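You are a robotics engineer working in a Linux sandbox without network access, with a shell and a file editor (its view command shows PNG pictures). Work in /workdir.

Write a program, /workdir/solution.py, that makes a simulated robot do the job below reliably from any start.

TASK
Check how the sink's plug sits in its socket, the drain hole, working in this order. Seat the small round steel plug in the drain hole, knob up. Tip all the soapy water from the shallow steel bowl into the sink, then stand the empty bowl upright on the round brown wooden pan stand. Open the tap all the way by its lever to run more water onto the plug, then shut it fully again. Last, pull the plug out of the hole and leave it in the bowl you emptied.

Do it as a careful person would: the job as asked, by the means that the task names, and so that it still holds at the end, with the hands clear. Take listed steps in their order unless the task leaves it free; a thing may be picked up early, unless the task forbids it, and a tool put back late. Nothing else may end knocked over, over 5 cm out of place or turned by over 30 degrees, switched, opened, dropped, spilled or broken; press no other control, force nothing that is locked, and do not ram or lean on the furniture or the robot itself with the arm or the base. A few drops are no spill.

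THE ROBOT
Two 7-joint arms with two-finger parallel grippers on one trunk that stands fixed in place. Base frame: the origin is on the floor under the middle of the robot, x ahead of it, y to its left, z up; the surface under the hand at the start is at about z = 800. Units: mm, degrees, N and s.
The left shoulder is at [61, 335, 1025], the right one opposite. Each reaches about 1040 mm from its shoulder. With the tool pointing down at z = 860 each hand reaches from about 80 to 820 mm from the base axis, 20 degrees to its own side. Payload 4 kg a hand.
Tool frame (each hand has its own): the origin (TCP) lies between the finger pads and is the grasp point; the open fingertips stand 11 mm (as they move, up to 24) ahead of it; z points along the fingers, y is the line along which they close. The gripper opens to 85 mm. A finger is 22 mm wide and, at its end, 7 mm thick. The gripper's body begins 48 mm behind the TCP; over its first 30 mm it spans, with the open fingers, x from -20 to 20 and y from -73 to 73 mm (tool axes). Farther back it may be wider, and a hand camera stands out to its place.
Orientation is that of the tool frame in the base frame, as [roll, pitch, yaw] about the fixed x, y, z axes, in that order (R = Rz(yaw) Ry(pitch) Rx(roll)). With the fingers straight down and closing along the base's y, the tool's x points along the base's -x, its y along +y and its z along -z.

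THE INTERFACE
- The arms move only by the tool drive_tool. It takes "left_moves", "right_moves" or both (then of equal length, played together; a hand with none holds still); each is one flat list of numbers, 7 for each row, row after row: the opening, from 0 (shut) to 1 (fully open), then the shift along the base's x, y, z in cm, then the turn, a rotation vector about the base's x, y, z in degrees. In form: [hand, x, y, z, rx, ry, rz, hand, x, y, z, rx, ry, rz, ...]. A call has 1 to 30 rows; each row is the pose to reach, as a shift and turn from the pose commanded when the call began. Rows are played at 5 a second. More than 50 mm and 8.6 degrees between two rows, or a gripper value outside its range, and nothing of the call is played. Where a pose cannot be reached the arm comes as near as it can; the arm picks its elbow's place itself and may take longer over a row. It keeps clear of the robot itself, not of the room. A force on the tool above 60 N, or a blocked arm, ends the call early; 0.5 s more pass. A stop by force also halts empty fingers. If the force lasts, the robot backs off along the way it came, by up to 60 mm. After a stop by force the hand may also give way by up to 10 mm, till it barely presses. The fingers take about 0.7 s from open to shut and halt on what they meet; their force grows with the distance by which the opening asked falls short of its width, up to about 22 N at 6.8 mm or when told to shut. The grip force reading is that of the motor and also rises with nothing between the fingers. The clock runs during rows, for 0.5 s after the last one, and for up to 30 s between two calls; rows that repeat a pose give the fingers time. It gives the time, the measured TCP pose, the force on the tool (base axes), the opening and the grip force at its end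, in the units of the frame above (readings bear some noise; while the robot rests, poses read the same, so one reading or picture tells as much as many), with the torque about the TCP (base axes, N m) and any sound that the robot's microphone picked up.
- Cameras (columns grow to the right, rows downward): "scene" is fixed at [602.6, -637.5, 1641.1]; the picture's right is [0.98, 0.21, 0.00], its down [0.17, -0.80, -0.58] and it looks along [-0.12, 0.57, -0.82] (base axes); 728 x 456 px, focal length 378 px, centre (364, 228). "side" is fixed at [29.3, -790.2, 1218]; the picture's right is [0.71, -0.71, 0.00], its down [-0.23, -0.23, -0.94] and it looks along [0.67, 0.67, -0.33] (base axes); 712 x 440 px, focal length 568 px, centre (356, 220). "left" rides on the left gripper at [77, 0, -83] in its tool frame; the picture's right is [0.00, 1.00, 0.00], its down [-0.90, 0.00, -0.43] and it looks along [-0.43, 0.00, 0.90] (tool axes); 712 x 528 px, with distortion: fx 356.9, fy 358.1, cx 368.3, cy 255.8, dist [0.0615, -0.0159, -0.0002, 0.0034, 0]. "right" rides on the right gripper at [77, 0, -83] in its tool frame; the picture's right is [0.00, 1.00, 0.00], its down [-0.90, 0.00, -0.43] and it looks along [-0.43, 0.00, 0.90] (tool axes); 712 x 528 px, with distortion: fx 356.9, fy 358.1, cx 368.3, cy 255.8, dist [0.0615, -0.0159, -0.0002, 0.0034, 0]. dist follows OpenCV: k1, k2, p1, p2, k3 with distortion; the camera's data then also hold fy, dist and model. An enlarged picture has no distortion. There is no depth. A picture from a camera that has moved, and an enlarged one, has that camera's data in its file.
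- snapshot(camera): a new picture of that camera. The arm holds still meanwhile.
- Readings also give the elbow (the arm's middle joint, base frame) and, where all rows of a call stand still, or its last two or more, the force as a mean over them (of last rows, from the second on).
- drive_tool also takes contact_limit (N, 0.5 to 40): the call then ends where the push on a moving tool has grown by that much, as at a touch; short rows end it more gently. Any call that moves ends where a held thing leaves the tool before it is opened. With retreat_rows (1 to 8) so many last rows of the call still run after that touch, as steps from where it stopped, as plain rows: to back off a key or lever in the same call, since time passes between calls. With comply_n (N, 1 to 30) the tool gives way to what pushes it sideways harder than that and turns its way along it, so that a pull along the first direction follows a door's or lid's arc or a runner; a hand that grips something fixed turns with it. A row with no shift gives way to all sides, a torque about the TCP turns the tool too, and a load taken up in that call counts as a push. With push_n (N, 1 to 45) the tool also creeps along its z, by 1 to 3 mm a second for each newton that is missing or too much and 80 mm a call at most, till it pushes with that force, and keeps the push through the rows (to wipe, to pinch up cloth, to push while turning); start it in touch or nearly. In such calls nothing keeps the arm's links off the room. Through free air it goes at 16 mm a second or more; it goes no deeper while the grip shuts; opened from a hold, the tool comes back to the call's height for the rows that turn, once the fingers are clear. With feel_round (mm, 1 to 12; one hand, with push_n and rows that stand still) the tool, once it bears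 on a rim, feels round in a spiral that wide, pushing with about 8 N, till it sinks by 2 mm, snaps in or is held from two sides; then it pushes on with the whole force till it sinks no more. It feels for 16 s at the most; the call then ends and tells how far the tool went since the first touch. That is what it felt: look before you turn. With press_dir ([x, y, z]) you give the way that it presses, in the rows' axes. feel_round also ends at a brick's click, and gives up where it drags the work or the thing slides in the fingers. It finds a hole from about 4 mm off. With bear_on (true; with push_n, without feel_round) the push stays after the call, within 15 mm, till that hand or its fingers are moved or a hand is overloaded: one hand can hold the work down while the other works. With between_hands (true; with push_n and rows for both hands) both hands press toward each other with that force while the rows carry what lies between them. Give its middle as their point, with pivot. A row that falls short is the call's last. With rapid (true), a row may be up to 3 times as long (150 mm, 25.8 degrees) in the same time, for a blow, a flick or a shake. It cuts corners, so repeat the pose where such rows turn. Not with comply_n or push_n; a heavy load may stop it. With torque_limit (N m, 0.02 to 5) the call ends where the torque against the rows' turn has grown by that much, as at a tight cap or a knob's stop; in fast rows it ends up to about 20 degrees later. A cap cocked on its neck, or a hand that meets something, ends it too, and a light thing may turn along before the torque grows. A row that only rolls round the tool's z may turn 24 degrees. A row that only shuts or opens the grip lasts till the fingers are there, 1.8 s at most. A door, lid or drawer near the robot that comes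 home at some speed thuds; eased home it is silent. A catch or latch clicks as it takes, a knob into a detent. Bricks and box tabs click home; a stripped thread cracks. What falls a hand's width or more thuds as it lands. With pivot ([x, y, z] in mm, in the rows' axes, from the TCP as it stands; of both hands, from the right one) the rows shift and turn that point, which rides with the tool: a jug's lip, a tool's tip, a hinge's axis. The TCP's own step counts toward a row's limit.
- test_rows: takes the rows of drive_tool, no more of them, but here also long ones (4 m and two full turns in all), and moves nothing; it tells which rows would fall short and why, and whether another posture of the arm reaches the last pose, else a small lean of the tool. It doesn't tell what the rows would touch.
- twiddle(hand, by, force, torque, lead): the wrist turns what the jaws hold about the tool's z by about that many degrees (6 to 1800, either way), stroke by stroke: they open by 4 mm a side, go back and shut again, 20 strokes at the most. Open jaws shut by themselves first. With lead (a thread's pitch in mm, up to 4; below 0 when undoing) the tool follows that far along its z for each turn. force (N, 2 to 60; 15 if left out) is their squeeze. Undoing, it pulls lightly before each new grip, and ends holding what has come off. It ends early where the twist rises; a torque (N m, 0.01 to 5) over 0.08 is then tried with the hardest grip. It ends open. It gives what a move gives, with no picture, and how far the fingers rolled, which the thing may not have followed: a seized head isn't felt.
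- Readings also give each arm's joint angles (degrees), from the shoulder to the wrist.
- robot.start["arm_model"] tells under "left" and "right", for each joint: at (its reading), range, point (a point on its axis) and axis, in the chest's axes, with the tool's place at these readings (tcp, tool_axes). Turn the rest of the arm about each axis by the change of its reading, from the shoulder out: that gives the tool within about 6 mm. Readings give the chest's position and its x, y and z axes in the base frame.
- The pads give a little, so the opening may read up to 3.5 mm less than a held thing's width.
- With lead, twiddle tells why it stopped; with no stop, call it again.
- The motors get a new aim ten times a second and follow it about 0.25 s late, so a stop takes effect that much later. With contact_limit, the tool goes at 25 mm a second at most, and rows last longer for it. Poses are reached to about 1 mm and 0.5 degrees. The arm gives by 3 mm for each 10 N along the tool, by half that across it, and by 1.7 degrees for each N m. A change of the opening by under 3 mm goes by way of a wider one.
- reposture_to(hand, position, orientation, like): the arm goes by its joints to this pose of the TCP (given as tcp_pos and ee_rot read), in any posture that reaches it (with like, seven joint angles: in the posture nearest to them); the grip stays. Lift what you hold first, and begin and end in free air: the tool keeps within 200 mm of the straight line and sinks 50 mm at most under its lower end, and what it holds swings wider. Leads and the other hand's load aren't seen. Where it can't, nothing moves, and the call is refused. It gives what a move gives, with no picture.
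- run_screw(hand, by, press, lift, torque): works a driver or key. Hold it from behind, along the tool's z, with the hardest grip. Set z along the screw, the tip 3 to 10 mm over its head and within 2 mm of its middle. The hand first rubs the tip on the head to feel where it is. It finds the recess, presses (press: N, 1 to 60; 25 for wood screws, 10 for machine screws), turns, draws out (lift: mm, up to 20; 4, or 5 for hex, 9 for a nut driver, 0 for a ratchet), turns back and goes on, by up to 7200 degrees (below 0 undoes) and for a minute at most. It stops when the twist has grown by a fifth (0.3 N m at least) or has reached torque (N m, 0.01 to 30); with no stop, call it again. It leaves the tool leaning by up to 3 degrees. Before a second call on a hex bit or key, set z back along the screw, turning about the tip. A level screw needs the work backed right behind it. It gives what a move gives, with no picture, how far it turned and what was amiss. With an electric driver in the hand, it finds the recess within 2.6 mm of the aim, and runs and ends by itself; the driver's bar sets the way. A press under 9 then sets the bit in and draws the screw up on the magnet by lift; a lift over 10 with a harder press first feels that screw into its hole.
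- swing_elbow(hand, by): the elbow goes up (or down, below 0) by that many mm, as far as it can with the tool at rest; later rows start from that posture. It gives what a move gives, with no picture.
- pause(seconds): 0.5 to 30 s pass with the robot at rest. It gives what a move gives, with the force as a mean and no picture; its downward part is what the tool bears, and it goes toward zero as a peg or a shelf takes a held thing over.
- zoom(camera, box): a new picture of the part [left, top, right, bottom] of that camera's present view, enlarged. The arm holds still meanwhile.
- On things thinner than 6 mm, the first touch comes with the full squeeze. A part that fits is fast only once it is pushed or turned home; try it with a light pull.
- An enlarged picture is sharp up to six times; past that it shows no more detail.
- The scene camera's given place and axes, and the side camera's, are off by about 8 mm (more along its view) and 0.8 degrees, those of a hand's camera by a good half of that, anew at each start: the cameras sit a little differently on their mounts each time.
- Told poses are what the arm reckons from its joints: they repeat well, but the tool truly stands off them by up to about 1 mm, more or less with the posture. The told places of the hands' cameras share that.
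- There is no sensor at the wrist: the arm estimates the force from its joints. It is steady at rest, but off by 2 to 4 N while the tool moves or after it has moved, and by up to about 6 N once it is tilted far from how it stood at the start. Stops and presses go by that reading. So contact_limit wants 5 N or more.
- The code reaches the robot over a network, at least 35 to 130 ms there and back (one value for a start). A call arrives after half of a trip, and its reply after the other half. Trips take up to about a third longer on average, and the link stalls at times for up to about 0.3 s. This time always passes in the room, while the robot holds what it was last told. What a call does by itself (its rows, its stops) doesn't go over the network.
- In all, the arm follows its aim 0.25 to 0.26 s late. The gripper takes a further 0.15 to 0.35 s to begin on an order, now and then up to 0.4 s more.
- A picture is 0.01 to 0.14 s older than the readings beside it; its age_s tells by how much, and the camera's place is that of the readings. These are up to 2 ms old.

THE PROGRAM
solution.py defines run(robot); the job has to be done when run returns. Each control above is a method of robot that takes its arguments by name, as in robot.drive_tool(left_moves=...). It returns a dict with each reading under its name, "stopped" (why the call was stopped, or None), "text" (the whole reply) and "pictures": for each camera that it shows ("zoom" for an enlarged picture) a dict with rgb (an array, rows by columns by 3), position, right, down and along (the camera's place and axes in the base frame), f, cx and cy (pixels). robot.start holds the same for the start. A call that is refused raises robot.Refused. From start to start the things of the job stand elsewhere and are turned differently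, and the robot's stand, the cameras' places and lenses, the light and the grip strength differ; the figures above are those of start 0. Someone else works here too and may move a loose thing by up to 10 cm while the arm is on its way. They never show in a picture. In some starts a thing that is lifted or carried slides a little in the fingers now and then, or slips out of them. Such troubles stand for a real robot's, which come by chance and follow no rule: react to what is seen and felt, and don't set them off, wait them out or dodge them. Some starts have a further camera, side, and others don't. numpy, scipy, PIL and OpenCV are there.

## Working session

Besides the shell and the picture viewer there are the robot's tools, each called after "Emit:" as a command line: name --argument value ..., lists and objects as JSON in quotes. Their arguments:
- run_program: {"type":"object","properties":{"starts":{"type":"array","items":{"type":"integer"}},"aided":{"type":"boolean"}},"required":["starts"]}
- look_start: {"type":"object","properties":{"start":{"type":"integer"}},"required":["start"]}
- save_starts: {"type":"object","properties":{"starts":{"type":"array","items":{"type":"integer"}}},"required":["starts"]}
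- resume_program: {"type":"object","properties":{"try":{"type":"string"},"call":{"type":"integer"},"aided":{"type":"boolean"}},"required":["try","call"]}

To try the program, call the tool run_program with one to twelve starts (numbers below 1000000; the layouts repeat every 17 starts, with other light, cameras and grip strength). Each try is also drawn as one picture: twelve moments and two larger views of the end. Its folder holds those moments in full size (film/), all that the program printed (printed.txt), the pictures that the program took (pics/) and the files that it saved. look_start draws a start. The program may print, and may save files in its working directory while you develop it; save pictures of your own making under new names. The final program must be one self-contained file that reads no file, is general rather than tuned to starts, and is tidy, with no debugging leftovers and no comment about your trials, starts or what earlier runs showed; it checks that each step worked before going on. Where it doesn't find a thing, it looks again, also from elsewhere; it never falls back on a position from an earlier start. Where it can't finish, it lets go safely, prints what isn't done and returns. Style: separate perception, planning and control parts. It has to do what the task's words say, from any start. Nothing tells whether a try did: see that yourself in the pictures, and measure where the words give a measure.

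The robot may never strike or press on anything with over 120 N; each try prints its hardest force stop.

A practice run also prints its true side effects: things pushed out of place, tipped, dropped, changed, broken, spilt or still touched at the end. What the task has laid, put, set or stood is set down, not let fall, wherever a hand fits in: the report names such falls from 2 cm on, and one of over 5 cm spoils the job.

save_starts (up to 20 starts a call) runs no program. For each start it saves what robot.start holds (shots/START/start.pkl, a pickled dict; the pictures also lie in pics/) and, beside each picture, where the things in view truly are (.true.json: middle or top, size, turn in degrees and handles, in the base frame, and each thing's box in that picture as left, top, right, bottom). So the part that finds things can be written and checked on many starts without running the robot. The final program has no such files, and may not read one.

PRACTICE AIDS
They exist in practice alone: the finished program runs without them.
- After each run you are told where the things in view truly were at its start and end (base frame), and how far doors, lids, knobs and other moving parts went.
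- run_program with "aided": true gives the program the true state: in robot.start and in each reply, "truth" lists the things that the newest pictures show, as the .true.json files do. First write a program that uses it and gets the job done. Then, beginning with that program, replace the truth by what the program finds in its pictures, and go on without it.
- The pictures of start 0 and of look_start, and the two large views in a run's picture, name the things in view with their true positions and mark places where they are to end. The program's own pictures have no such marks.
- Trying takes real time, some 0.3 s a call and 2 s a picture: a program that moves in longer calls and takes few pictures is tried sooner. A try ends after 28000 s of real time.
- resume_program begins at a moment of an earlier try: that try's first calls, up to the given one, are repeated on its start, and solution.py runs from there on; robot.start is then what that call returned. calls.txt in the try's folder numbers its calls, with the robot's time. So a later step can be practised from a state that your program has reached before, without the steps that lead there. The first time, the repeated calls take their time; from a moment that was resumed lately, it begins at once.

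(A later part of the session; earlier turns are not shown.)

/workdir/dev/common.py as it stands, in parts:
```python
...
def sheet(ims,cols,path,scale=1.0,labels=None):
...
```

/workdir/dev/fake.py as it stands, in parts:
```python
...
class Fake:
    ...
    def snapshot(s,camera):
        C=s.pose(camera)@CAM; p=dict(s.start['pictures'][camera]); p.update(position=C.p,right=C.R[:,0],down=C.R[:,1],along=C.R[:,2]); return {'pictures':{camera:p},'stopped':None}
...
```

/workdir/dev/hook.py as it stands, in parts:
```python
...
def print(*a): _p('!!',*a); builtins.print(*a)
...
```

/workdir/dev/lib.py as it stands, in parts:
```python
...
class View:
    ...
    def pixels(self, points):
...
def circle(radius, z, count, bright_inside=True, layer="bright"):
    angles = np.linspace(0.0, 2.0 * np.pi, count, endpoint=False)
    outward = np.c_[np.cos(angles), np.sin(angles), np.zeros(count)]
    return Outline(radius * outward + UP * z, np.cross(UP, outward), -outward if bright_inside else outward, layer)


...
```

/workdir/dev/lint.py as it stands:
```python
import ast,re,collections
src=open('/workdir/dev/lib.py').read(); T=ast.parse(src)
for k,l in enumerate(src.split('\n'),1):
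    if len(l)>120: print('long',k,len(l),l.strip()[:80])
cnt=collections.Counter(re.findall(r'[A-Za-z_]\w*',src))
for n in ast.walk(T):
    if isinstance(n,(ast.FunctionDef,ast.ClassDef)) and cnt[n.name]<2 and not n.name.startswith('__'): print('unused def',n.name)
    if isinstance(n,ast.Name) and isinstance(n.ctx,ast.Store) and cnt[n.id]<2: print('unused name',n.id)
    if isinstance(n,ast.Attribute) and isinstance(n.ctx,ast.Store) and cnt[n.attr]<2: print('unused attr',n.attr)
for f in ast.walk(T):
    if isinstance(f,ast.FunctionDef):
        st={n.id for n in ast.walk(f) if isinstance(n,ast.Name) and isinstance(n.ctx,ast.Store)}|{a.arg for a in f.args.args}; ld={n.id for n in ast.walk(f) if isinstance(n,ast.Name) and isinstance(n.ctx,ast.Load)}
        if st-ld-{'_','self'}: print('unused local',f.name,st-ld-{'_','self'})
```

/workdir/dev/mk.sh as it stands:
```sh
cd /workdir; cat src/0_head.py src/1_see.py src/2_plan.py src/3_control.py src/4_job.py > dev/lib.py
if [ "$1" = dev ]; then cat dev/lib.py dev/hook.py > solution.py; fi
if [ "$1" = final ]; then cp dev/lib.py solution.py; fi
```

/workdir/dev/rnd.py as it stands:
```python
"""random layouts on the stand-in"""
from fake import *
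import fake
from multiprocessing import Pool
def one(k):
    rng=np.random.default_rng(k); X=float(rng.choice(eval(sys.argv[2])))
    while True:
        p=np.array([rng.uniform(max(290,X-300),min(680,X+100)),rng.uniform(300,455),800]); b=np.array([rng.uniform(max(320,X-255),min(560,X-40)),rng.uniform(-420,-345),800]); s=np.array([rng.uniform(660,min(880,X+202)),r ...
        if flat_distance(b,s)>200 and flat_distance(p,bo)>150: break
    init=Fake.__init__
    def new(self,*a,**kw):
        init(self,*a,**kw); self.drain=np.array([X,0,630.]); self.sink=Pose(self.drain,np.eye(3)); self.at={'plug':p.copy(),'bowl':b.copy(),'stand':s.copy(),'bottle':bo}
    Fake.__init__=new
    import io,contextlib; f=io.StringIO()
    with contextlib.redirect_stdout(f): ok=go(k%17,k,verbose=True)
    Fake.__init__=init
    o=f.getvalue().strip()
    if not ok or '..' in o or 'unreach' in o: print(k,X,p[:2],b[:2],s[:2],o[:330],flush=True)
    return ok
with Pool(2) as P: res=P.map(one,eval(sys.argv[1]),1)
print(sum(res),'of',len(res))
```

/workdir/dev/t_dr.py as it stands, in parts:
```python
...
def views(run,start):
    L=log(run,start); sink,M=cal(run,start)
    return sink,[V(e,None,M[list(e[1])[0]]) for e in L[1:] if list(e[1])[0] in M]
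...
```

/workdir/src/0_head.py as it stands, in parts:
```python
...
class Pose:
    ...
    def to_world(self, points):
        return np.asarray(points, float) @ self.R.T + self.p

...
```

```bash
cd /workdir; sh dev/mk.sh dev
```

```text
(no output)
```

Emit:
run_program --starts '[72,73,74,75,76,77,78,79,80,81,82,83]'

```text
start 72: the program ran to its end; ended at 266 s after 131 calls; force stops 0; side effects: none; picture: runs/024_start72/film.png
truly, at the start (base frame, mm): plug middle [523.0, 457.0, 813.0], turned -101.0 degrees; kitchen sink plug hole top [723.0, 0.0, 630.0], turned -90.0 degrees; steel bowl of soapy water middle [609.0, -400.0, 829.0], turned -93.0 degrees; sink bowl middle [694.0, 0.0, 642.0], turned -90.0 degrees; wooden pan stand middle [867.0, -385.0, 807.0], turned -69.0 degrees; tap lever middle [928.0, -60.0, 872.0], turned to 0.0 degrees (shut 0.0, open 40.0); tap spout middle [850.0, 0.0, 1072.0], turned to 0.0 degrees (shut 0.0, open 60.0)
truly, at the end (base frame, mm): plug middle [862.0, -383.0, 830.0], turned -174.0 degrees; kitchen sink plug hole top [723.0, 0.0, 630.0], turned -90.0 degrees; steel bowl of soapy water middle [864.0, -384.0, 842.0], turned -149.0 degrees; sink bowl middle [694.0, 0.0, 642.0], turned -90.0 degrees; wooden pan stand middle [867.0, -385.0, 807.0], turned -69.0 degrees; tap lever middle [928.0, -60.0, 872.0], turned to -0.0 degrees (shut 0.0, open 40.0); tap spout middle [850.0, 0.0, 1072.0], turned to 0.0 degrees (shut 0.0, open 60.0); washing-up liquid middle [909.0, 390.0, 912.0], turned -90.0 degrees
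truly, parts that move: tap lever turns from 0 (shut) to 40 (open) degrees: 0 at the start, 0 to 40 on the way, -0 at the end; tap spout turns from 0 (shut) to 60 (open) degrees: 0 at the start, 0 to 0 on the way, 0 at the end; kitchen scale tare button slides from 0 (shut) to 2 (open) mm: -0 at the start, -0 to -0 on the way, -0 at the end; dial turns from 0 (shut) to 355 (open) degrees: 0 at the start, 0 to 0 on the way, 0 at the end
The job is done.

start 73: the program ran to its end; ended at 303 s after 148 calls; force stops 0; side effects: none; picture: runs/024_start73/film.png
truly, at the start (base frame, mm): plug middle [610.0, 327.0, 813.0], turned 8.0 degrees; kitchen sink plug hole top [573.0, 0.0, 630.0], turned -90.0 degrees; steel bowl of soapy water middle [352.0, -386.0, 829.0], turned -168.0 degrees; sink bowl middle [544.0, 0.0, 642.0], turned -90.0 degrees; wooden pan stand middle [742.0, -361.0, 807.0], turned -115.0 degrees; tap lever middle [778.0, -60.0, 872.0], turned to 0.0 degrees (shut 0.0, open 40.0); tap spout middle [700.0, 0.0, 1072.0], turned to 0.0 degrees (shut 0.0, open 60.0)
truly, at the end (base frame, mm): plug middle [743.0, -358.0, 830.0], turned -72.0 degrees; kitchen sink plug hole top [573.0, 0.0, 630.0], turned -90.0 degrees; steel bowl of soapy water middle [743.0, -359.0, 842.0], turned 109.0 degrees; sink bowl middle [544.0, 0.0, 642.0], turned -90.0 degrees; wooden pan stand middle [742.0, -361.0, 807.0], turned -115.0 degrees; tap lever middle [778.0, -60.0, 872.0], turned to -0.0 degrees (shut 0.0, open 40.0); tap spout middle [700.0, 0.0, 1072.0], turned to -0.0 degrees (shut 0.0, open 60.0); washing-up liquid middle [770.0, 390.0, 912.0], turned -90.0 degrees
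truly, parts that move: tap lever turns from 0 (shut) to 40 (open) degrees: 0 at the start, 0 to 40 on the way, -0 at the end; tap spout turns from 0 (shut) to 60 (open) degrees: 0 at the start, 0 to 0 on the way, -0 at the end; kitchen scale tare button slides from 0 (shut) to 2 (open) mm: -0 at the start, -0 to -0 on the way, -0 at the end; dial turns from 0 (shut) to 355 (open) degrees: 0 at the start, 0 to 0 on the way, 0 at the end
The job is done.

start 74: the program ran to its end; ended at 312 s after 155 calls; force stops 0; side effects: none; picture: runs/024_start74/film.png
truly, at the start (base frame, mm): plug middle [458.0, 310.0, 813.0], turned -171.0 degrees; kitchen sink plug hole top [673.0, 0.0, 630.0], turned -90.0 degrees; steel bowl of soapy water middle [450.0, -392.0, 829.0], turned 113.0 degrees; sink bowl middle [644.0, 0.0, 642.0], turned -90.0 degrees; wooden pan stand middle [808.0, -373.0, 807.0], turned -71.0 degrees; tap lever middle [878.0, -60.0, 872.0], turned to 0.0 degrees (shut 0.0, open 40.0); tap spout middle [800.0, 0.0, 1072.0], turned to 0.0 degrees (shut 0.0, open 60.0)
truly, at the end (base frame, mm): plug middle [805.0, -369.0, 830.0], turned 113.0 degrees; kitchen sink plug hole top [673.0, 0.0, 630.0], turned -90.0 degrees; steel bowl of soapy water middle [807.0, -370.0, 842.0], turned 59.0 degrees; sink bowl middle [644.0, 0.0, 642.0], turned -90.0 degrees; wooden pan stand middle [808.0, -373.0, 807.0], turned -71.0 degrees; tap lever middle [878.0, -60.0, 872.0], turned to -0.0 degrees (shut 0.0, open 40.0); washing-up liquid middle [758.0, 390.0, 912.0], turned -90.0 degrees; tap spout middle [800.0, 0.0, 1072.0], turned to -0.0 degrees (shut 0.0, open 60.0)
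truly, parts that move: tap lever turns from 0 (shut) to 40 (open) degrees: 0 at the start, 0 to 40 on the way, -0 at the end; tap spout turns from 0 (shut) to 60 (open) degrees: 0 at the start, 0 to 0 on the way, -0 at the end; kitchen scale tare button slides from 0 (shut) to 2 (open) mm: -0 at the start, -0 to -0 on the way, -0 at the end; dial turns from 0 (shut) to 355 (open) degrees: 0 at the start, 0 to 0 on the way, 0 at the end; right sink cupboard door turns from 0 (shut) to 94 (open) degrees: 0 at the start, 0 to 0 on the way, 0 at the end; left sink cupboard door turns from 0 (shut) to 94 (open) degrees: 0 at the start, 0 to 0 on the way, 0 at the end
Trouble in the step 'pull the plug and leave it in the bowl': the plug slipped out of the fingers
The job is done.

start 75: the program ran to its end; ended at 285 s after 145 calls; force stops 0; side effects: none; picture: runs/024_start75/film.png
truly, at the start (base frame, mm): plug middle [533.0, 316.0, 813.0], turned 88.0 degrees; kitchen sink plug hole top [623.0, 0.0, 630.0], turned -90.0 degrees; steel bowl of soapy water middle [480.0, -354.0, 829.0], turned -91.0 degrees; sink bowl middle [594.0, 0.0, 642.0], turned -90.0 degrees; wooden pan stand middle [809.0, -424.0, 807.0], turned -69.0 degrees; tap lever middle [828.0, -60.0, 872.0], turned to 0.0 degrees (shut 0.0, open 40.0); tap spout middle [750.0, 0.0, 1072.0], turned to 0.0 degrees (shut 0.0, open 60.0); washing-up liquid middle [748.0, 390.0, 912.0], turned -90.0 degrees
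truly, at the end (base frame, mm): plug middle [806.0, -423.0, 830.0], turned 15.0 degrees; kitchen sink plug hole top [623.0, 0.0, 630.0], turned -90.0 degrees; steel bowl of soapy water middle [808.0, -422.0, 842.0], turned -145.0 degrees; sink bowl middle [594.0, 0.0, 642.0], turned -90.0 degrees; wooden pan stand middle [809.0, -424.0, 807.0], turned -69.0 degrees; tap lever middle [828.0, -60.0, 872.0], turned to -0.0 degrees (shut 0.0, open 40.0); washing-up liquid middle [748.0, 390.0, 912.0], turned -90.0 degrees; tap spout middle [750.0, 0.0, 1072.0], turned to -0.0 degrees (shut 0.0, open 60.0)
truly, parts that move: tap lever turns from 0 (shut) to 40 (open) degrees: 0 at the start, 0 to 40 on the way, -0 at the end; tap spout turns from 0 (shut) to 60 (open) degrees: 0 at the start, 0 to 0 on the way, -0 at the end; kitchen scale tare button slides from 0 (shut) to 2 (open) mm: -0 at the start, -0 to -0 on the way, -0 at the end; dial turns from 0 (shut) to 355 (open) degrees: 0 at the start, 0 to 0 on the way, 0 at the end
The job is done.

start 76: the program ran to its end; ended at 270 s after 136 calls; force stops 0; side effects: none; picture: runs/024_start76/film.png
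truly, at the start (base frame, mm): plug middle [364.0, 405.0, 813.0], turned 159.0 degrees; kitchen sink plug hole top [673.0, 0.0, 630.0], turned -90.0 degrees; steel bowl of soapy water middle [440.0, -408.0, 829.0], turned -113.0 degrees; sink bowl middle [644.0, 0.0, 642.0], turned -90.0 degrees; wooden pan stand middle [669.0, -348.0, 807.0], turned -41.0 degrees; tap lever middle [878.0, -60.0, 872.0], turned to 0.0 degrees (shut 0.0, open 40.0); tap spout middle [800.0, 0.0, 1072.0], turned to 0.0 degrees (shut 0.0, open 60.0)
truly, at the end (base frame, mm): plug middle [668.0, -349.0, 830.0], turned 48.0 degrees; kitchen sink plug hole top [673.0, 0.0, 630.0], turned -90.0 degrees; steel bowl of soapy water middle [670.0, -349.0, 842.0], turned 178.0 degrees; sink bowl middle [644.0, 0.0, 642.0], turned -90.0 degrees; wooden pan stand middle [669.0, -348.0, 806.0], turned -41.0 degrees; tap lever middle [878.0, -60.0, 872.0], turned to -0.0 degrees (shut 0.0, open 40.0); washing-up liquid middle [752.0, 390.0, 912.0], turned -90.0 degrees; tap spout middle [800.0, 0.0, 1072.0], turned to -0.0 degrees (shut 0.0, open 60.0)
truly, parts that move: tap lever turns from 0 (shut) to 40 (open) degrees: 0 at the start, 0 to 40 on the way, -0 at the end; tap spout turns from 0 (shut) to 60 (open) degrees: 0 at the start, 0 to 0 on the way, -0 at the end; kitchen scale tare button slides from 0 (shut) to 2 (open) mm: -0 at the start, -0 to -0 on the way, -0 at the end; dial turns from 0 (shut) to 355 (open) degrees: 0 at the start, 0 to 0 on the way, 0 at the end
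The job is done.

start 77: the program ran to its end; ended at 462 s after 228 calls; force stops 0; side effects: none; picture: runs/024_start77/film.png
truly, at the start (base frame, mm): plug middle [457.0, 386.0, 813.0], turned -2.0 degrees; kitchen sink plug hole top [623.0, 0.0, 630.0], turned -90.0 degrees; steel bowl of soapy water middle [391.0, -397.0, 829.0], turned -100.0 degrees; sink bowl middle [594.0, 0.0, 642.0], turned -90.0 degrees; wooden pan stand middle [679.0, -416.0, 807.0], turned -25.0 degrees; tap lever middle [828.0, -60.0, 872.0], turned to 0.0 degrees (shut 0.0, open 40.0); tap spout middle [750.0, 0.0, 1072.0], turned to 0.0 degrees (shut 0.0, open 60.0)
truly, at the end (base frame, mm): plug middle [680.0, -413.0, 830.0], turned -119.0 degrees; kitchen sink plug hole top [623.0, 0.0, 630.0], turned -90.0 degrees; steel bowl of soapy water middle [682.0, -413.0, 842.0], turned 176.0 degrees; sink bowl middle [594.0, 0.0, 642.0], turned -90.0 degrees; wooden pan stand middle [679.0, -416.0, 806.0], turned -25.0 degrees; tap lever middle [828.0, -60.0, 872.0], turned to -0.0 degrees (shut 0.0, open 40.0); washing-up liquid middle [711.0, 390.0, 912.0], turned -90.0 degrees; tap spout middle [750.0, 0.0, 1072.0], turned to -0.0 degrees (shut 0.0, open 60.0)
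truly, parts that move: tap lever turns from 0 (shut) to 40 (open) degrees: 0 at the start, 0 to 40 on the way, -0 at the end; tap spout turns from 0 (shut) to 60 (open) degrees: 0 at the start, 0 to 0 on the way, -0 at the end; kitchen scale tare button slides from 0 (shut) to 2 (open) mm: -0 at the start, -0 to -0 on the way, -0 at the end; dial turns from 0 (shut) to 355 (open) degrees: 0 at the start, 0 to 0 on the way, 0 at the end; right sink cupboard door turns from 0 (shut) to 94 (open) degrees: 0 at the start, 0 to 0 on the way, 0 at the end; left sink cupboard door turns from 0 (shut) to 94 (open) degrees: 0 at the start, 0 to 0 on the way, 0 at the end
Trouble in the step 'pull the plug and leave it in the bowl': the plug slipped out of the fingers
Trouble in the step 'pull the plug and leave it in the bowl': the plug slipped out of the fingers
Trouble in the step 'pull the plug and leave it in the bowl': the plug slipped out of the fingers
Trouble in the step 'pull the plug and leave it in the bowl': the fingers missed the plug
The job is done.

start 78: the program ran to its end; ended at 317 s after 153 calls; force stops 0; side effects: none; picture: runs/024_start78/film.png
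truly, at the start (base frame, mm): plug middle [648.0, 378.0, 813.0], turned 135.0 degrees; kitchen sink plug hole top [623.0, 0.0, 630.0], turned -90.0 degrees; steel bowl of soapy water middle [467.0, -398.0, 829.0], turned 10.0 degrees; sink bowl middle [594.0, 0.0, 642.0], turned -90.0 degrees; wooden pan stand middle [706.0, -400.0, 807.0], turned -11.0 degrees; tap lever middle [828.0, -60.0, 872.0], turned to 0.0 degrees (shut 0.0, open 40.0); tap spout middle [750.0, 0.0, 1072.0], turned to 0.0 degrees (shut 0.0, open 60.0); kitchen scale middle [470.0, -630.0, 809.0], turned -90.0 degrees
truly, at the end (base frame, mm): plug middle [704.0, -400.0, 830.0], turned 51.0 degrees; kitchen sink plug hole top [623.0, 0.0, 630.0], turned -90.0 degrees; steel bowl of soapy water middle [705.0, -401.0, 842.0], turned -46.0 degrees; sink bowl middle [594.0, 0.0, 642.0], turned -90.0 degrees; wooden pan stand middle [706.0, -400.0, 806.0], turned -11.0 degrees; tap lever middle [828.0, -60.0, 872.0], turned to -0.0 degrees (shut 0.0, open 40.0); tap spout middle [750.0, 0.0, 1072.0], turned to -0.0 degrees (shut 0.0, open 60.0); washing-up liquid middle [829.0, 390.0, 912.0], turned -90.0 degrees
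truly, parts that move: tap lever turns from 0 (shut) to 40 (open) degrees: 0 at the start, 0 to 40 on the way, -0 at the end; tap spout turns from 0 (shut) to 60 (open) degrees: 0 at the start, 0 to 0 on the way, -0 at the end; kitchen scale tare button slides from 0 (shut) to 2 (open) mm: -0 at the start, -0 to -0 on the way, -0 at the end; dial turns from 0 (shut) to 355 (open) degrees: 0 at the start, 0 to 0 on the way, 0 at the end
Trouble in the step 'seat the plug in the drain': the fingers missed the plug
The job is done.

start 79: the program ran to its end; ended at 327 s after 166 calls; force stops 0; side effects: none; picture: runs/024_start79/film.png
truly, at the start (base frame, mm): plug middle [587.0, 414.0, 813.0], turned -164.0 degrees; kitchen sink plug hole top [573.0, 0.0, 630.0], turned -90.0 degrees; steel bowl of soapy water middle [389.0, -348.0, 829.0], turned 68.0 degrees; sink bowl middle [544.0, 0.0, 642.0], turned -90.0 degrees; wooden pan stand middle [686.0, -397.0, 807.0], turned 82.0 degrees; tap lever middle [778.0, -60.0, 872.0], turned to 0.0 degrees (shut 0.0, open 40.0); tap spout middle [700.0, 0.0, 1072.0], turned to 0.0 degrees (shut 0.0, open 60.0)
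truly, at the end (base frame, mm): plug middle [683.0, -397.0, 830.0], turned 101.0 degrees; kitchen sink plug hole top [573.0, 0.0, 630.0], turned -90.0 degrees; steel bowl of soapy water middle [683.0, -396.0, 842.0], turned -35.0 degrees; sink bowl middle [544.0, 0.0, 642.0], turned -90.0 degrees; wooden pan stand middle [686.0, -397.0, 806.0], turned 82.0 degrees; tap lever middle [778.0, -60.0, 872.0], turned to -0.0 degrees (shut 0.0, open 40.0); tap spout middle [700.0, 0.0, 1072.0], turned to -0.0 degrees (shut 0.0, open 60.0); washing-up liquid middle [821.0, 390.0, 912.0], turned -90.0 degrees
truly, parts that move: tap lever turns from 0 (shut) to 40 (open) degrees: 0 at the start, 0 to 40 on the way, -0 at the end; tap spout turns from 0 (shut) to 60 (open) degrees: 0 at the start, 0 to 0 on the way, -0 at the end; kitchen scale tare button slides from 0 (shut) to 2 (open) mm: -0 at the start, -0 to -0 on the way, -0 at the end; dial turns from 0 (shut) to 355 (open) degrees: 0 at the start, 0 to 0 on the way, 0 at the end; left sink cupboard door turns from 0 (shut) to 94 (open) degrees: 0 at the start, 0 to 0 on the way, 0 at the end
Trouble in the step 'pull the plug and leave it in the bowl': the fingers missed the plug
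The job is done.

start 80: the program ran to its end; ended at 273 s after 137 calls; force stops 0; side effects: spilled 8 ml or g; picture: runs/024_start80/film.png
truly, at the start (base frame, mm): plug middle [508.0, 304.0, 813.0], turned -12.0 degrees; kitchen sink plug hole top [623.0, 0.0, 630.0], turned -90.0 degrees; steel bowl of soapy water middle [441.0, -362.0, 829.0], turned 9.0 degrees; sink bowl middle [594.0, 0.0, 642.0], turned -90.0 degrees; wooden pan stand middle [682.0, -425.0, 807.0], turned 7.0 degrees; tap lever middle [828.0, -60.0, 872.0], turned to 0.0 degrees (shut 0.0, open 40.0); tap spout middle [750.0, 0.0, 1072.0], turned to 0.0 degrees (shut 0.0, open 60.0); kitchen scale middle [470.0, -630.0, 809.0], turned -90.0 degrees
truly, at the end (base frame, mm): plug middle [685.0, -429.0, 830.0], turned -63.0 degrees; kitchen sink plug hole top [623.0, 0.0, 630.0], turned -90.0 degrees; steel bowl of soapy water middle [685.0, -428.0, 842.0], turned -56.0 degrees; sink bowl middle [594.0, 0.0, 642.0], turned -90.0 degrees; wooden pan stand middle [682.0, -425.0, 806.0], turned 7.0 degrees; tap lever middle [828.0, -60.0, 872.0], turned to -0.0 degrees (shut 0.0, open 40.0); tap spout middle [750.0, 0.0, 1072.0], turned to 0.0 degrees (shut 0.0, open 60.0); washing-up liquid middle [830.0, 390.0, 912.0], turned -90.0 degrees
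truly, parts that move: tap lever turns from 0 (shut) to 40 (open) degrees: 0 at the start, 0 to 40 on the way, -0 at the end; tap spout turns from 0 (shut) to 60 (open) degrees: 0 at the start, 0 to 0 on the way, 0 at the end; kitchen scale tare button slides from 0 (shut) to 2 (open) mm: -0 at the start, -0 to -0 on the way, -0 at the end; dial turns from 0 (shut) to 355 (open) degrees: 0 at the start, 0 to 0 on the way, 0 at the end
The job is done.

start 81: the program ran to its end; ended at 274 s after 138 calls; force stops 0; side effects: none; picture: runs/024_start81/film.png
truly, at the start (base frame, mm): plug middle [621.0, 410.0, 813.0], turned -128.0 degrees; kitchen sink plug hole top [623.0, 0.0, 630.0], turned -90.0 degrees; steel bowl of soapy water middle [466.0, -361.0, 829.0], turned 77.0 degrees; sink bowl middle [594.0, 0.0, 642.0], turned -90.0 degrees; wooden pan stand middle [733.0, -393.0, 807.0], turned -164.0 degrees; tap lever middle [828.0, -60.0, 872.0], turned to 0.0 degrees (shut 0.0, open 40.0); tap spout middle [750.0, 0.0, 1072.0], turned to 0.0 degrees (shut 0.0, open 60.0)
truly, at the end (base frame, mm): plug middle [730.0, -391.0, 830.0], turned 157.0 degrees; kitchen sink plug hole top [623.0, 0.0, 630.0], turned -90.0 degrees; steel bowl of soapy water middle [731.0, -391.0, 842.0], turned 21.0 degrees; sink bowl middle [594.0, 0.0, 642.0], turned -90.0 degrees; wooden pan stand middle [733.0, -393.0, 806.0], turned -164.0 degrees; tap lever middle [828.0, -60.0, 872.0], turned to -0.0 degrees (shut 0.0, open 40.0); tap spout middle [750.0, 0.0, 1072.0], turned to -0.0 degrees (shut 0.0, open 60.0); washing-up liquid middle [780.0, 440.0, 912.0], turned -90.0 degrees
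truly, parts that move: tap lever turns from 0 (shut) to 40 (open) degrees: 0 at the start, 0 to 40 on the way, -0 at the end; tap spout turns from 0 (shut) to 60 (open) degrees: 0 at the start, 0 to 0 on the way, -0 at the end; kitchen scale tare button slides from 0 (shut) to 2 (open) mm: -0 at the start, -0 to -0 on the way, -0 at the end; dial turns from 0 (shut) to 355 (open) degrees: 0 at the start, 0 to 0 on the way, 0 at the end
The job is done.

start 82: the program ran to its end; ended at 271 s after 135 calls; force stops 0; side effects: none; picture: runs/024_start82/film.png
truly, at the start (base frame, mm): plug middle [423.0, 407.0, 813.0], turned 6.0 degrees; kitchen sink plug hole top [723.0, 0.0, 630.0], turned -90.0 degrees; steel bowl of soapy water middle [465.0, -361.0, 829.0], turned -111.0 degrees; sink bowl middle [694.0, 0.0, 642.0], turned -90.0 degrees; wooden pan stand middle [743.0, -348.0, 807.0], turned 153.0 degrees; tap lever middle [928.0, -60.0, 872.0], turned to 0.0 degrees (shut 0.0, open 40.0); tap spout middle [850.0, 0.0, 1072.0], turned to 0.0 degrees (shut 0.0, open 60.0)
truly, at the end (base frame, mm): plug middle [741.0, -345.0, 830.0], turned -85.0 degrees; kitchen sink plug hole top [723.0, 0.0, 630.0], turned -90.0 degrees; steel bowl of soapy water middle [743.0, -346.0, 842.0], turned -165.0 degrees; sink bowl middle [694.0, 0.0, 642.0], turned -90.0 degrees; wooden pan stand middle [743.0, -348.0, 806.0], turned 153.0 degrees; tap lever middle [928.0, -60.0, 872.0], turned to 0.0 degrees (shut 0.0, open 40.0); washing-up liquid middle [880.0, 353.0, 912.0], turned -90.0 degrees; tap spout middle [850.0, 0.0, 1072.0], turned to 0.0 degrees (shut 0.0, open 60.0)
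truly, parts that move: tap lever turns from 0 (shut) to 40 (open) degrees: 0 at the start, 0 to 40 on the way, 0 at the end; tap spout turns from 0 (shut) to 60 (open) degrees: 0 at the start, 0 to 0 on the way, 0 at the end; kitchen scale tare button slides from 0 (shut) to 2 (open) mm: -0 at the start, -0 to -0 on the way, -0 at the end; dial turns from 0 (shut) to 355 (open) degrees: 0 at the start, 0 to 0 on the way, 0 at the end
The job is done.

start 83: the program ran to its end; ended at 271 s after 134 calls; force stops 0; side effects: none; picture: runs/024_start83/film.png
truly, at the start (base frame, mm): plug middle [525.0, 388.0, 813.0], turned 56.0 degrees; kitchen sink plug hole top [673.0, 0.0, 630.0], turned -90.0 degrees; steel bowl of soapy water middle [438.0, -353.0, 829.0], turned 44.0 degrees; sink bowl middle [644.0, 0.0, 642.0], turned -90.0 degrees; wooden pan stand middle [682.0, -381.0, 807.0], turned -146.0 degrees; tap lever middle [878.0, -60.0, 872.0], turned to 0.0 degrees (shut 0.0, open 40.0)
truly, at the end (base frame, mm): plug middle [677.0, -381.0, 830.0], turned -31.0 degrees; kitchen sink plug hole top [673.0, 0.0, 630.0], turned -90.0 degrees; steel bowl of soapy water middle [681.0, -381.0, 842.0], turned -26.0 degrees; sink bowl middle [644.0, 0.0, 642.0], turned -90.0 degrees; wooden pan stand middle [682.0, -381.0, 806.0], turned -146.0 degrees; tap lever middle [878.0, -60.0, 872.0], turned to -0.0 degrees (shut 0.0, open 40.0); tap spout middle [800.0, 0.0, 1072.0], turned to -0.0 degrees (shut 0.0, open 60.0); washing-up liquid middle [830.0, 434.0, 912.0], turned -90.0 degrees
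truly, parts that move: tap lever turns from 0 (shut) to 40 (open) degrees: 0 at the start, 0 to 40 on the way, -0 at the end; tap spout turns from 0 (shut) to 60 (open) degrees: 0 at the start, 0 to 0 on the way, -0 at the end; kitchen scale tare button slides from 0 (shut) to 2 (open) mm: -0 at the start, -0 to -0 on the way, -0 at the end; dial turns from 0 (shut) to 355 (open) degrees: 0 at the start, 0 to 0 on the way, 0 at the end
The job is done.
```

```bash
cd /workdir; cut -c1-220 runs/024_start80/out.txt; ls runs/024_start80 runs/024_start80/film; sed -n 1,200p runs/024_start80/calls.txt | cut -c1-110 | sed -n 62,100p; cat runs/024_start80/printed.txt
```

```text
[25] DEV swing survey [ 3.5  4.   0.  91.8 -0.7 59.2  1.8] [-1.3  4.2 -5.  91.7 -0.5 59.2  1.7]
[25] choose_with_posture survey ((-53.0), ([  6.2,  20.2,   0. , 120.8, -82.2,  31.3, 117.9])) cpu 0.0
[46] DEV swing survey [ 4.8  3.   0.  92.9 -0.1 59.1  0.2] [11.   2.9  6.6 92.9 -0.8 59.4  0.8]
[46] choose_with_posture survey ((53.0), ([  4.9,  20.1,   0. , 120.9, -81.4,  32.1, 118.2])) cpu 0.0
[66] DEV swing survey [ 3.6  2.9  0.  92.9 -0.7 59.1  1.7] [ 9.1  2.8  6.1 93.1 -1.6 59.2  2.6]
[66] survey_sink [624.   -0.6 631.4] -0.14 [-0.5 -0.7 11.1  0.2  0.2 -0. ] [-5.7 -3.4 -2.5 -0.   0.   0. ]
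[66] bottle_on_counter [838.8 385.  801.4] 
[66] plug_on_counter [507.8 303.  801.4] 
[66] choose_with_posture take_plug (((20.907153123866856), 0.0), ([ 18.8,   7.1,   0. , 124.2,  50.5,  29.1, -80.6])) cpu 6.0
[83] drain_state open 
[83] plug_on_drain None 
[83] plug_in_basin None 
[83] plug_on_counter [507.7 303.3 801.4] 
[91] choose seat_plug -5.81786426074126 cpu 0.2
[101] stop seat_plug  [618.0, -0.2, 670.5] [-0.6, 1.8, 2.9] 20.0
[104] drain_state covered 
[104] plug_on_drain [623.3  -0.1 631.4] 
[104] drain_middle [621.9  -0.5 631.4] 
[117] bowl_at [ 440.8 -362.3  801.4] 
[117] stand_at [ 680.8 -426.1  801.4] 
[117] bottle_on_counter [839.5 385.4 801.4] 
[117] drain_state covered 
[117] choose_with_posture take_bowl ((75.0), ([-34. ,  -4.1,   0. , 106.1, -31.1,  82.4, 116.6])) cpu 3.4
[132] DEV swing take_bowl [-34.   -4.1   0.  106.1 -31.1  82.4 116.6] [-30.9  -4.    3.1 106.2 -31.   82.4 116.7]
[134] bowl_at [ 438.9 -362.8  801.4] 
[134] choose take_bowl 90.0 cpu 0.2
[144] DEV glide take_bowl [-37.1  28.9  -2.1 127.9 -41.6  43.7 163.2] [-49.8  26.9 -15.1 130.4 -40.5  39.8 164.5] [-41.8  25.8  -4.3 130.9 -45.4  43.1 170.2]
[144] choose pour -20.0 cpu 0.1
[150] weigh pour 7.3 
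[159] weigh pour 1.6 
[167] weigh pour 2.2 
[167] choose put_bowl 20.0 cpu 0.0
[174] stop put_bowl  [653.5, -355.7, 871.7] [0.5, 0.6, -0.8] 4.3
[176] stop put_bowl  [653.7, -355.3, 871.4] [0.5, 0.3, -1.6] 4.3
[181] bowl_at [ 683.8 -427.3  814.4] 
[181] stand_at None 
[181] stand_beside_bowl None 
[187] bowl_at [ 683.1 -427.1  814.4] 
[187] stand_at None 
[187] stand_beside_bowl None 
[187] bottle_on_counter [839.6 385.7 801.4] 
[187] drain_state covered 
[187] choose_with_posture run_tap (40.0, ([-29.6,  49.2, -60. ,  87.8,  32.7,  15.4,  10.3])) cpu 0.4
[194] DEV swing run_tap [-29.6  49.2 -60.   87.8  32.7  15.4  10.3] [-29.2  48.5 -58.8  87.8  29.5  15.   12.9]
[206] stop turn_lever  [767.5, -69.6, 917.3] [5.0, 2.1, -3.3] 11.9
[206] turn_lever run_tap True 
[206] stream_fit 0.5513333369235464 
[210] DEV glide turn_lever [ -1.7  66.5 -18.9 100.4  29.1 -71.5  32.4] [-14.   60.1 -49.7  74.6  40.6  10.2   4.7] [-12.6  58.1 -46.4  75.7  35.3   9.    9.1]
[212] stop turn_lever  [825.4, -68.3, 942.1] [-3.7, -0.2, -2.1] 11.1
[212] turn_lever run_tap True 
[224] stream_fit -0.06338228714843884 
[224] bowl_at [ 683.2 -426.7  814.4] 
[224] stand_at None 
[224] stand_beside_bowl None 
[224] choose_with_posture drain_views ((35.373805649395045), ([  48.1,   32.3,   30. ,  117.8, -100.9,   20.6,  102.9])) cpu 0.6
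[234] drain_state covered 
[234] plug_on_drain [623.   -1.  631.4] 
[234] choose_with_posture take_plug (((35.39029808563653), 1.0), ([  48.2,   32.2,   30. ,  118. , -101.1,   20.6,  103.2])) cpu 3.1
[240] drain_state covered 
[240] plug_on_drain [624.4  -0.6 631.4] 
[248] choose stow_plug 10.0 cpu 0.4
[256] bowl_at [ 683.6 -429.5  814.4] 
[260] stop stow_plug  [678.1, -430.9, 857.8] [0.3, 0.1, 0.0] 20.0
[265] plug_in_bowl [ 687.3 -430.8  818.4] 
[272] bowl_at [ 683.3 -426.9  814.4] 
[272] stand_at None 
[272] stand_beside_bowl None 
[272] !! The job is done.
runs/024_start80:
cal.pkl
calls.txt
film
film.png
log.pkl
out.txt
pics
printed.txt
solution.py

runs/024_start80/film:
00_0s.png
01_19s.png
02_36s.png
03_54s.png
04_76s.png
05_98s.png
06_118s.png
07_142s.png
08_172s.png
09_206s.png
10_242s.png
11_273s.png
62 123.6 s reposture_to
63 125.6 s reposture_to
64 127.5 s reposture_to
65 129.5 s reposture_to
66 131.5 s reposture_to
67 133.9 s drive_tool
68 134.0 s snapshot
69 136.5 s drive_tool
70 140.7 s drive_tool
71 142.1 s drive_tool
72 144.3 s drive_tool
73 148.4 s drive_tool
74 150.1 s pause
75 153.9 s drive_tool
76 157.7 s drive_tool
77 159.3 s pause
78 165.0 s drive_tool
79 166.6 s pause
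80 171.7 s drive_tool
81 174.4 s drive_tool
82 175.7 s drive_tool
83 177.1 s drive_tool
84 180.6 s drive_tool
85 180.7 s snapshot
86 183.4 s reposture_to
87 185.6 s reposture_to
88 187.0 s drive_tool
89 187.1 s snapshot
90 187.8 s snapshot
91 188.0 s snapshot
92 190.0 s reposture_to
93 191.7 s reposture_to
94 193.5 s reposture_to
95 195.7 s drive_tool
96 198.3 s drive_tool
97 199.8 s drive_tool
98 203.5 s drive_tool
99 205.8 s drive_tool
100 205.9 s snapshot
The job is done.
```

View /workdir/runs/024_start80/film.png

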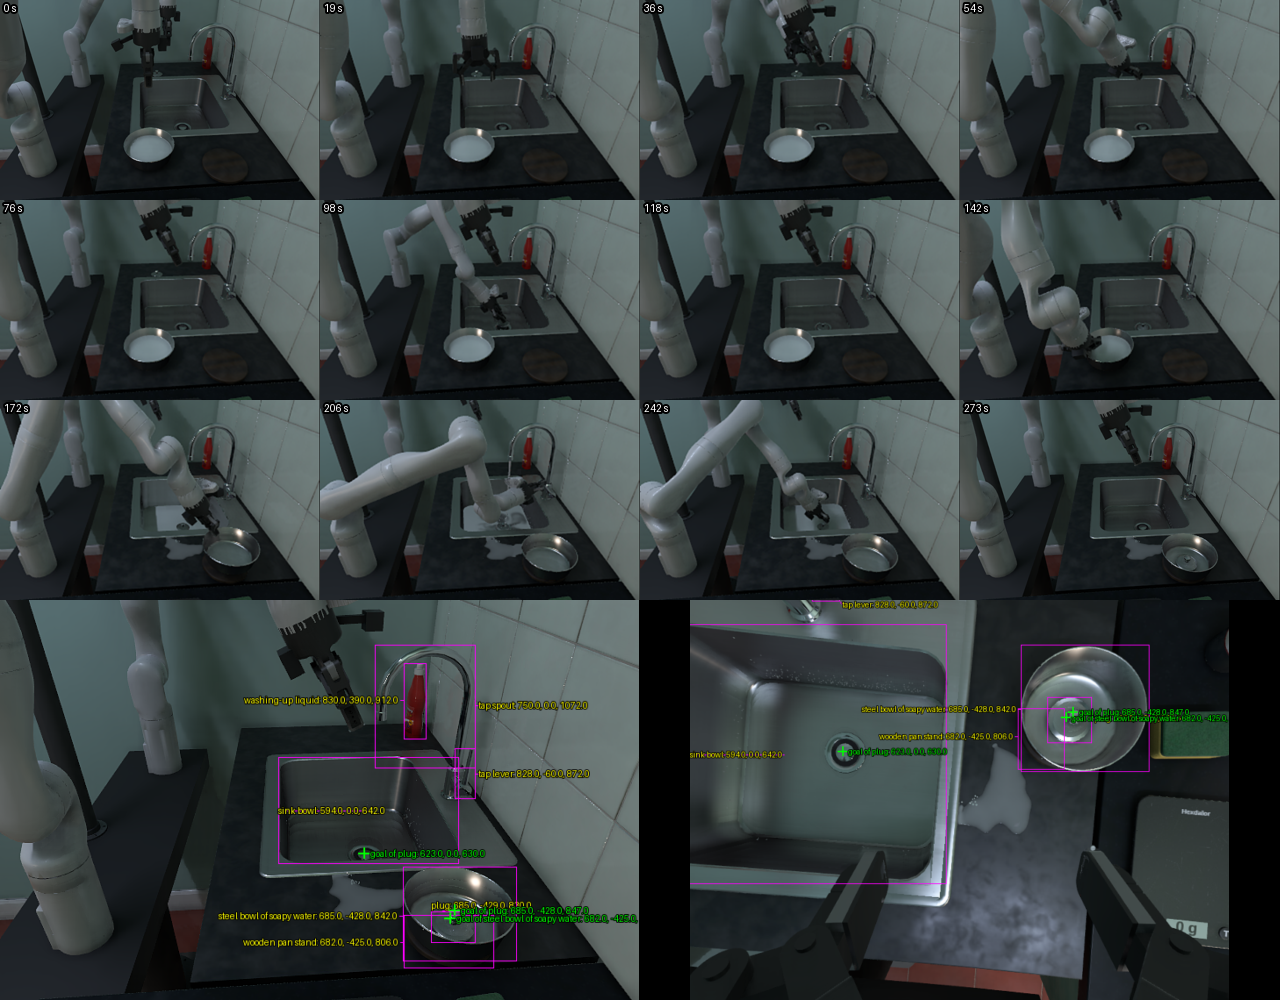

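```bash
cd /workdir/dev; cat lg.py; cat t_dr.py | head -20; cat common.py; head -5 ../runs/024_start80/calls.txt; ls ../runs/024_start80/pics | tr '\n' ' '
```

```text
import sys,pickle,numpy as np,cv2,glob
sys.path.insert(0,'/workdir')
from common import *
def log(run,start):
    L=pk(f'/workdir/runs/{run:03d}_start{start}/log.pkl')
    for t,P,o,T in L:
        for p in P.values():
            if 'png' in p and 'rgb' not in p: p['rgb']=cv2.imdecode(p['png'],1)
    return L
from lib import *
np.set_printoptions(precision=1,suppress=True,linewidth=200)
def P_(o,h): return Pose(np.array(o[h+'_tcp_pos']),Rotation.from_euler('xyz',o[h+'_ee_rot'],degrees=True).as_matrix())
def V(e,cam=None,mount=None):
    t,P,o,T=e; cam=cam or list(P)[0]
    v=View(P[cam],mount or NO_SHIFT,P_(o,cam),o[cam+'_grip_width']) if cam in('left','right') else View(P[cam])
    v.rgb=P[cam]['rgb']; v.cam=cam; v.tag=t; v.T=T; v.o=o; return v
def draw(v,outs=(),mask=True,gain=1.0):
    im=np.clip(v.rgb*gain,0,255).astype(np.uint8).copy()
    if mask:
        cs,_=cv2.findContours(1-v.clear,cv2.RETR_LIST,cv2.CHAIN_APPROX_SIMPLE); cv2.drawContours(im,cs,-1,(0,0,255),1)
    for o in outs:
        for u in v.pixels(o.points): cv2.circle(im,(int(u[0]*16),int(u[1]*16)),16,(255,0,0),-1,cv2.LINE_AA,4)
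    return im
RUNS=[(8,k) for k in (1,2,3,5,6,7,8,9)]+[(7,1),(7,4)]
from lg import *
def cal(run,start):
    s,m=pk(f'/workdir/runs/{run:03d}_start{start}/cal.pkl'); return sink_pose(s),{h:small_pose(x) for h,x in m.items()}
def views(run,start):
    L=log(run,start); sink,M=cal(run,start)
    return sink,[V(e,None,M[list(e[1])[0]]) for e in L[1:] if list(e[1])[0] in M]
if __name__=='__main__':
    sink,vs=views(13,2); ims=[];lab=[]
    for k,v in enumerate(vs):
        d=length(v.camera.p-sink.p); u=v.pixels(sink.p)
        if d<420 and v.shows(u[None])[0]:
            r=int(70*357/d); x,y=u.astype(int); im=cv2.copyMakeBorder(v.rgb,200,200,200,200,0)[y+200-r:y+200+r,x+200-r:x+200+r]
            sc=search([v],[DRAIN_OUTLINE],places_around(sink.p,3,1),4.5,1.0).max()
            ims.append(cv2.resize(im,(240,240))); lab.append(f'{k} {d:.0f} {sc:.2f}')
    sheet(ims,5,'../view/a.png',1,lab)
import pickle, json, glob, os, numpy as np, cv2
def load(n):
    s=pickle.load(open(f'/workdir/shots/{n}/start.pkl','rb'))
    t={}
    for f in glob.glob(f'/workdir/shots/{n}/pics/*.true.json'):
        for th in json.load(open(f))['things']:
            t.setdefault(th['name'],th)
    return s,t
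def sheet(ims,cols,path,scale=1.0,labels=None):
    ims=[cv2.resize(i,None,fx=scale,fy=scale,interpolation=cv2.INTER_AREA if scale<1 else cv2.INTER_CUBIC) for i in ims]
    h=max(i.shape[0] for i in ims); w=max(i.shape[1] for i in ims)
    rows=(len(ims)+cols-1)//cols
    out=np.zeros((rows*h,cols*w,3),np.uint8)
    for k,i in enumerate(ims):
        if i.ndim==2: i=np.dstack([i]*3)
        i=np.ascontiguousarray(i)
        if labels: cv2.putText(i,str(labels[k]),(4,16),0,0.55,(255,255,0),2)
        out[k//cols*h:k//cols*h+i.shape[0],k%cols*w:k%cols*w+i.shape[1]]=i
    cv2.imwrite(path,out[:,:,::-1])
def pk(path): return pickle.load(open(path,'rb'))
1 2.8 s reposture_to
2 4.8 s reposture_to
3 6.8 s reposture_to
4 8.8 s reposture_to
5 10.8 s reposture_to
000_left.json 000_left.png 000_right.json 000_right.png 000_scene.json 000_scene.png 000_side.json 000_side.png 009_left.json 009_left.png 018_right.json 018_right.png 026_left.json 026_left.png 040_right.json 040_right.png 048_left.json 048_left.png 055_left.json 055_left.png 068_left.json 068_left.png 076_right.json 076_right.png 077_right.json 077_right.png 079_left.json 079_left.png 088_right.json 088_right.png 109_right.json 109_right.png 114_right.json 114_right.png 115_right.json 115_right.png 116_left.json 116_left.png 127_left.json 127_left.png 137_left.json 137_left.png 138_right.json 138_right.png 139_right.json 139_right.png 145_right.json 145_right.png 148_right.json 148_right.png 157_right.json 157_right.png 162_right.json 162_right.png 168_right.json 168_right.png 169_right.json 169_right.png 
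```

```bash
cd /workdir/dev; cat > t_pud.py <<'E'
from t_dr import *
sink,vs=views(24,80)
def ortho(v,z=171):
    xs=np.arange(150,-300,-1.); ys=np.arange(-150,-560,-1.)
    P=sink.to_world(np.array([[[x,y,z] for y in ys] for x in xs])); u=v.pixels(P).astype(np.float32)
    im=np.clip(cv2.remap(v.rgb,u,None,cv2.INTER_LINEAR)*1.8,0,255).astype(np.uint8)
    for c,col in (((-20,-254),(255,0,0)),((441-623,-362),(0,255,0)),((682-623,-425),(0,0,255))): cv2.circle(im,(int(-150-c[1]),int(150-c[0])),82,col,1)
    return im
R=[v for v in vs if v.cam=='right']; print([(v.tag,round(v.o['clock'])) for v in R])
sheet([ortho(R[k]) for k in (3,6,7)],3,'../view/a.png',1.0,[round(R[k].o['clock']) for k in (3,6,7)])
E
python t_pud.py; cd ..; grep -h "stop put_bowl" runs/024_*/out.txt
```

```text
[('survey', 25), ('survey', 56), ('rest_view', 117), ('rest_view', 117), ('take_bowl', 134), ('put_bowl', 181), ('rest_view', 187), ('rest_view', 187), ('rest_view', 224), ('rest_view', 224), ('drain_views', 234), ('take_plug', 240), ('stow_plug', 256), ('stow_plug', 265), ('rest_view', 272), ('rest_view', 272)]
[169] stop put_bowl  [838.0, -312.6, 850.9] [1.4, -2.8, 2.2] 4.8
[200] stop put_bowl  [711.7, -290.1, 853.5] [0.4, -0.2, -0.4] 5.9
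[174] stop put_bowl  [779.8, -300.4, 852.1] [1.0, 0.8, 0.9] 6.1
[188] stop put_bowl  [779.5, -353.4, 852.1] [-0.7, 0.4, 0.5] 5.2
[176] stop put_bowl  [660.3, -274.3, 851.0] [-0.7, -0.7, -2.2] 5.6
[185] stop put_bowl  [668.7, -341.1, 854.0] [1.5, -2.8, 0.7] 3.8
[215] stop put_bowl  [678.1, -330.6, 851.0] [0.0, 1.2, 1.2] 6.3
[180] stop put_bowl  [675.4, -321.8, 850.9] [1.1, 1.6, 1.9] 5.6
[174] stop put_bowl  [653.5, -355.7, 871.7] [0.5, 0.6, -0.8] 4.3
[176] stop put_bowl  [653.7, -355.3, 871.4] [0.5, 0.3, -1.6] 4.3
[176] stop put_bowl  [703.4, -321.7, 851.2] [-1.7, -0.7, 1.9] 6.5
[174] stop put_bowl  [714.2, -277.0, 853.2] [0.6, -0.7, 1.9] 5.9
[176] stop put_bowl  [654.7, -308.8, 854.4] [3.0, 1.1, -0.2] 6.4
```

View /workdir/view/a.png

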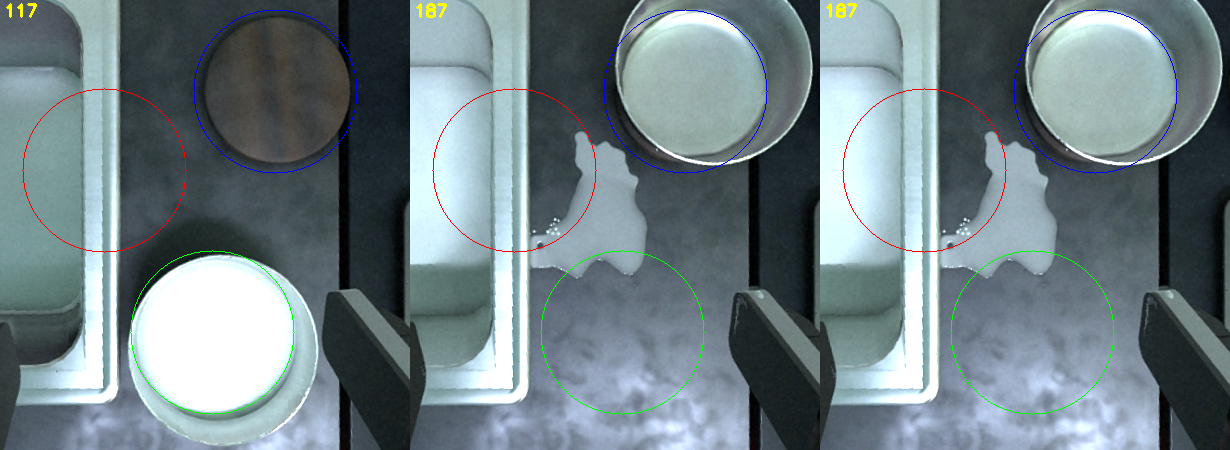

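```bash
cd /workdir; cat > dev/e30.py <<'E'
def run(robot):
    o=robot.start
    print({k:o[k] for k in o if k.startswith('right_')})
    for c in ('scene','side','left','right'):
        try: r=robot.snapshot(camera=c)
        except Exception as e: print(e); continue
        for t in r.get('truth',[]):
            if 'soapy' in t['name']: print(c,{k:v for k,v in t.items() if k!='box'})
E
cp dev/e30.py solution.py
```

```text
(no output)
```

Emit:
resume_program --try "024_start80" --call 73 --aided true

```text
start 80: the program ran to its end; ended at 149 s after 4 calls; force stops 0; side effects: spilled 8 ml or g; suds bowl is still touched; something was spilt; picture: runs/025_start80/film.png
truly, at the start (base frame, mm): plug middle [508.0, 304.0, 813.0], turned -12.0 degrees; kitchen sink plug hole top [623.0, 0.0, 630.0], turned -90.0 degrees; steel bowl of soapy water middle [441.0, -362.0, 829.0], turned 9.0 degrees; sink bowl middle [594.0, 0.0, 642.0], turned -90.0 degrees; wooden pan stand middle [682.0, -425.0, 807.0], turned 7.0 degrees; tap lever middle [828.0, -60.0, 872.0], turned to 0.0 degrees (shut 0.0, open 40.0); tap spout middle [750.0, 0.0, 1072.0], turned to 0.0 degrees (shut 0.0, open 60.0); kitchen scale middle [470.0, -630.0, 809.0], turned -90.0 degrees
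truly, at the end (base frame, mm): plug middle [625.0, 0.0, 643.0], turned -41.0 degrees; kitchen sink plug hole top [623.0, 0.0, 630.0], turned -90.0 degrees; steel bowl of soapy water middle [607.0, -250.0, 834.0], turned 17.0 degrees; sink bowl middle [594.0, 0.0, 642.0], turned -90.0 degrees; wooden pan stand middle [682.0, -425.0, 807.0], turned 7.0 degrees; tap lever middle [828.0, -60.0, 872.0], turned to 0.0 degrees (shut 0.0, open 40.0); tap spout middle [750.0, 0.0, 1072.0], turned to 0.0 degrees (shut 0.0, open 60.0); kitchen scale middle [470.0, -630.0, 809.0], turned -90.0 degrees; sponge middle [675.0, -610.0, 816.0]; washing-up liquid middle [830.0, 390.0, 912.0], turned -90.0 degrees
truly, parts that move: tap lever turns from 0 (shut) to 40 (open) degrees: 0 at the start, 0 to 0 on the way, 0 at the end; tap spout turns from 0 (shut) to 60 (open) degrees: 0 at the start, 0 to 0 on the way, 0 at the end; kitchen scale tare button slides from 0 (shut) to 2 (open) mm: -0 at the start, -0 to -0 on the way, -0 at the end
{'right_tcp_pos': [527.4, -255.8, 863.4], 'right_ee_rot': [165.3, -29.2, 97.1], 'right_wrist_force': [0.7, 1.1, -7.0], 'right_moment': [0.09, 0.31, -0.02], 'right_grip_width': 5.7, 'right_finger_force': 43.4, 'right_joint angles': [-16.2, 33.3, -7.0, 110.6, -46.8, 39.9, 141.5], 'right_elbow': [280.0, -400.0, 1377.0]}
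scene {'name': 'steel bowl of soapy water', 'centre': [607.0, -249.0, 834.0], 'size': [164.0, 164.0, 59.0], 'yaw': 17.0, 'tilt': 3, 'foot_top_z': [800.0, 867.0]}
side {'name': 'steel bowl of soapy water', 'centre': [607.0, -249.0, 834.0], 'size': [164.0, 164.0, 59.0], 'yaw': 17.0, 'tilt': 3, 'foot_top_z': [800.0, 867.0]}
left {'name': 'steel bowl of soapy water', 'centre': [607.0, -250.0, 834.0], 'size': [164.0, 164.0, 59.0], 'yaw': 17.0, 'tilt': 3, 'foot_top_z': [800.0, 867.0]}
right {'name': 'steel bowl of soapy water', 'centre': [607.0, -250.0, 834.0], 'size': [164.0, 164.0, 59.0], 'yaw': 17.0, 'tilt': 3, 'foot_top_z': [800.0, 867.0]}
```

```bash
cd /workdir; ls runs/025_start80/pics; cd dev; python - <<'E'
from common import *
fs=sorted(glob.glob('../runs/025_start80/pics/*.png'))[-4:]
sheet([np.clip(cv2.imread(f)[:,:,::-1]*1.6,0,255).astype(np.uint8) for f in fs],2,'../view/a.png',1.0,[f[-14:] for f in fs])
E
```

```text
096_scene.json
096_scene.png
097_side.json
097_side.png
098_left.json
098_left.png
099_right.json
099_right.png
```

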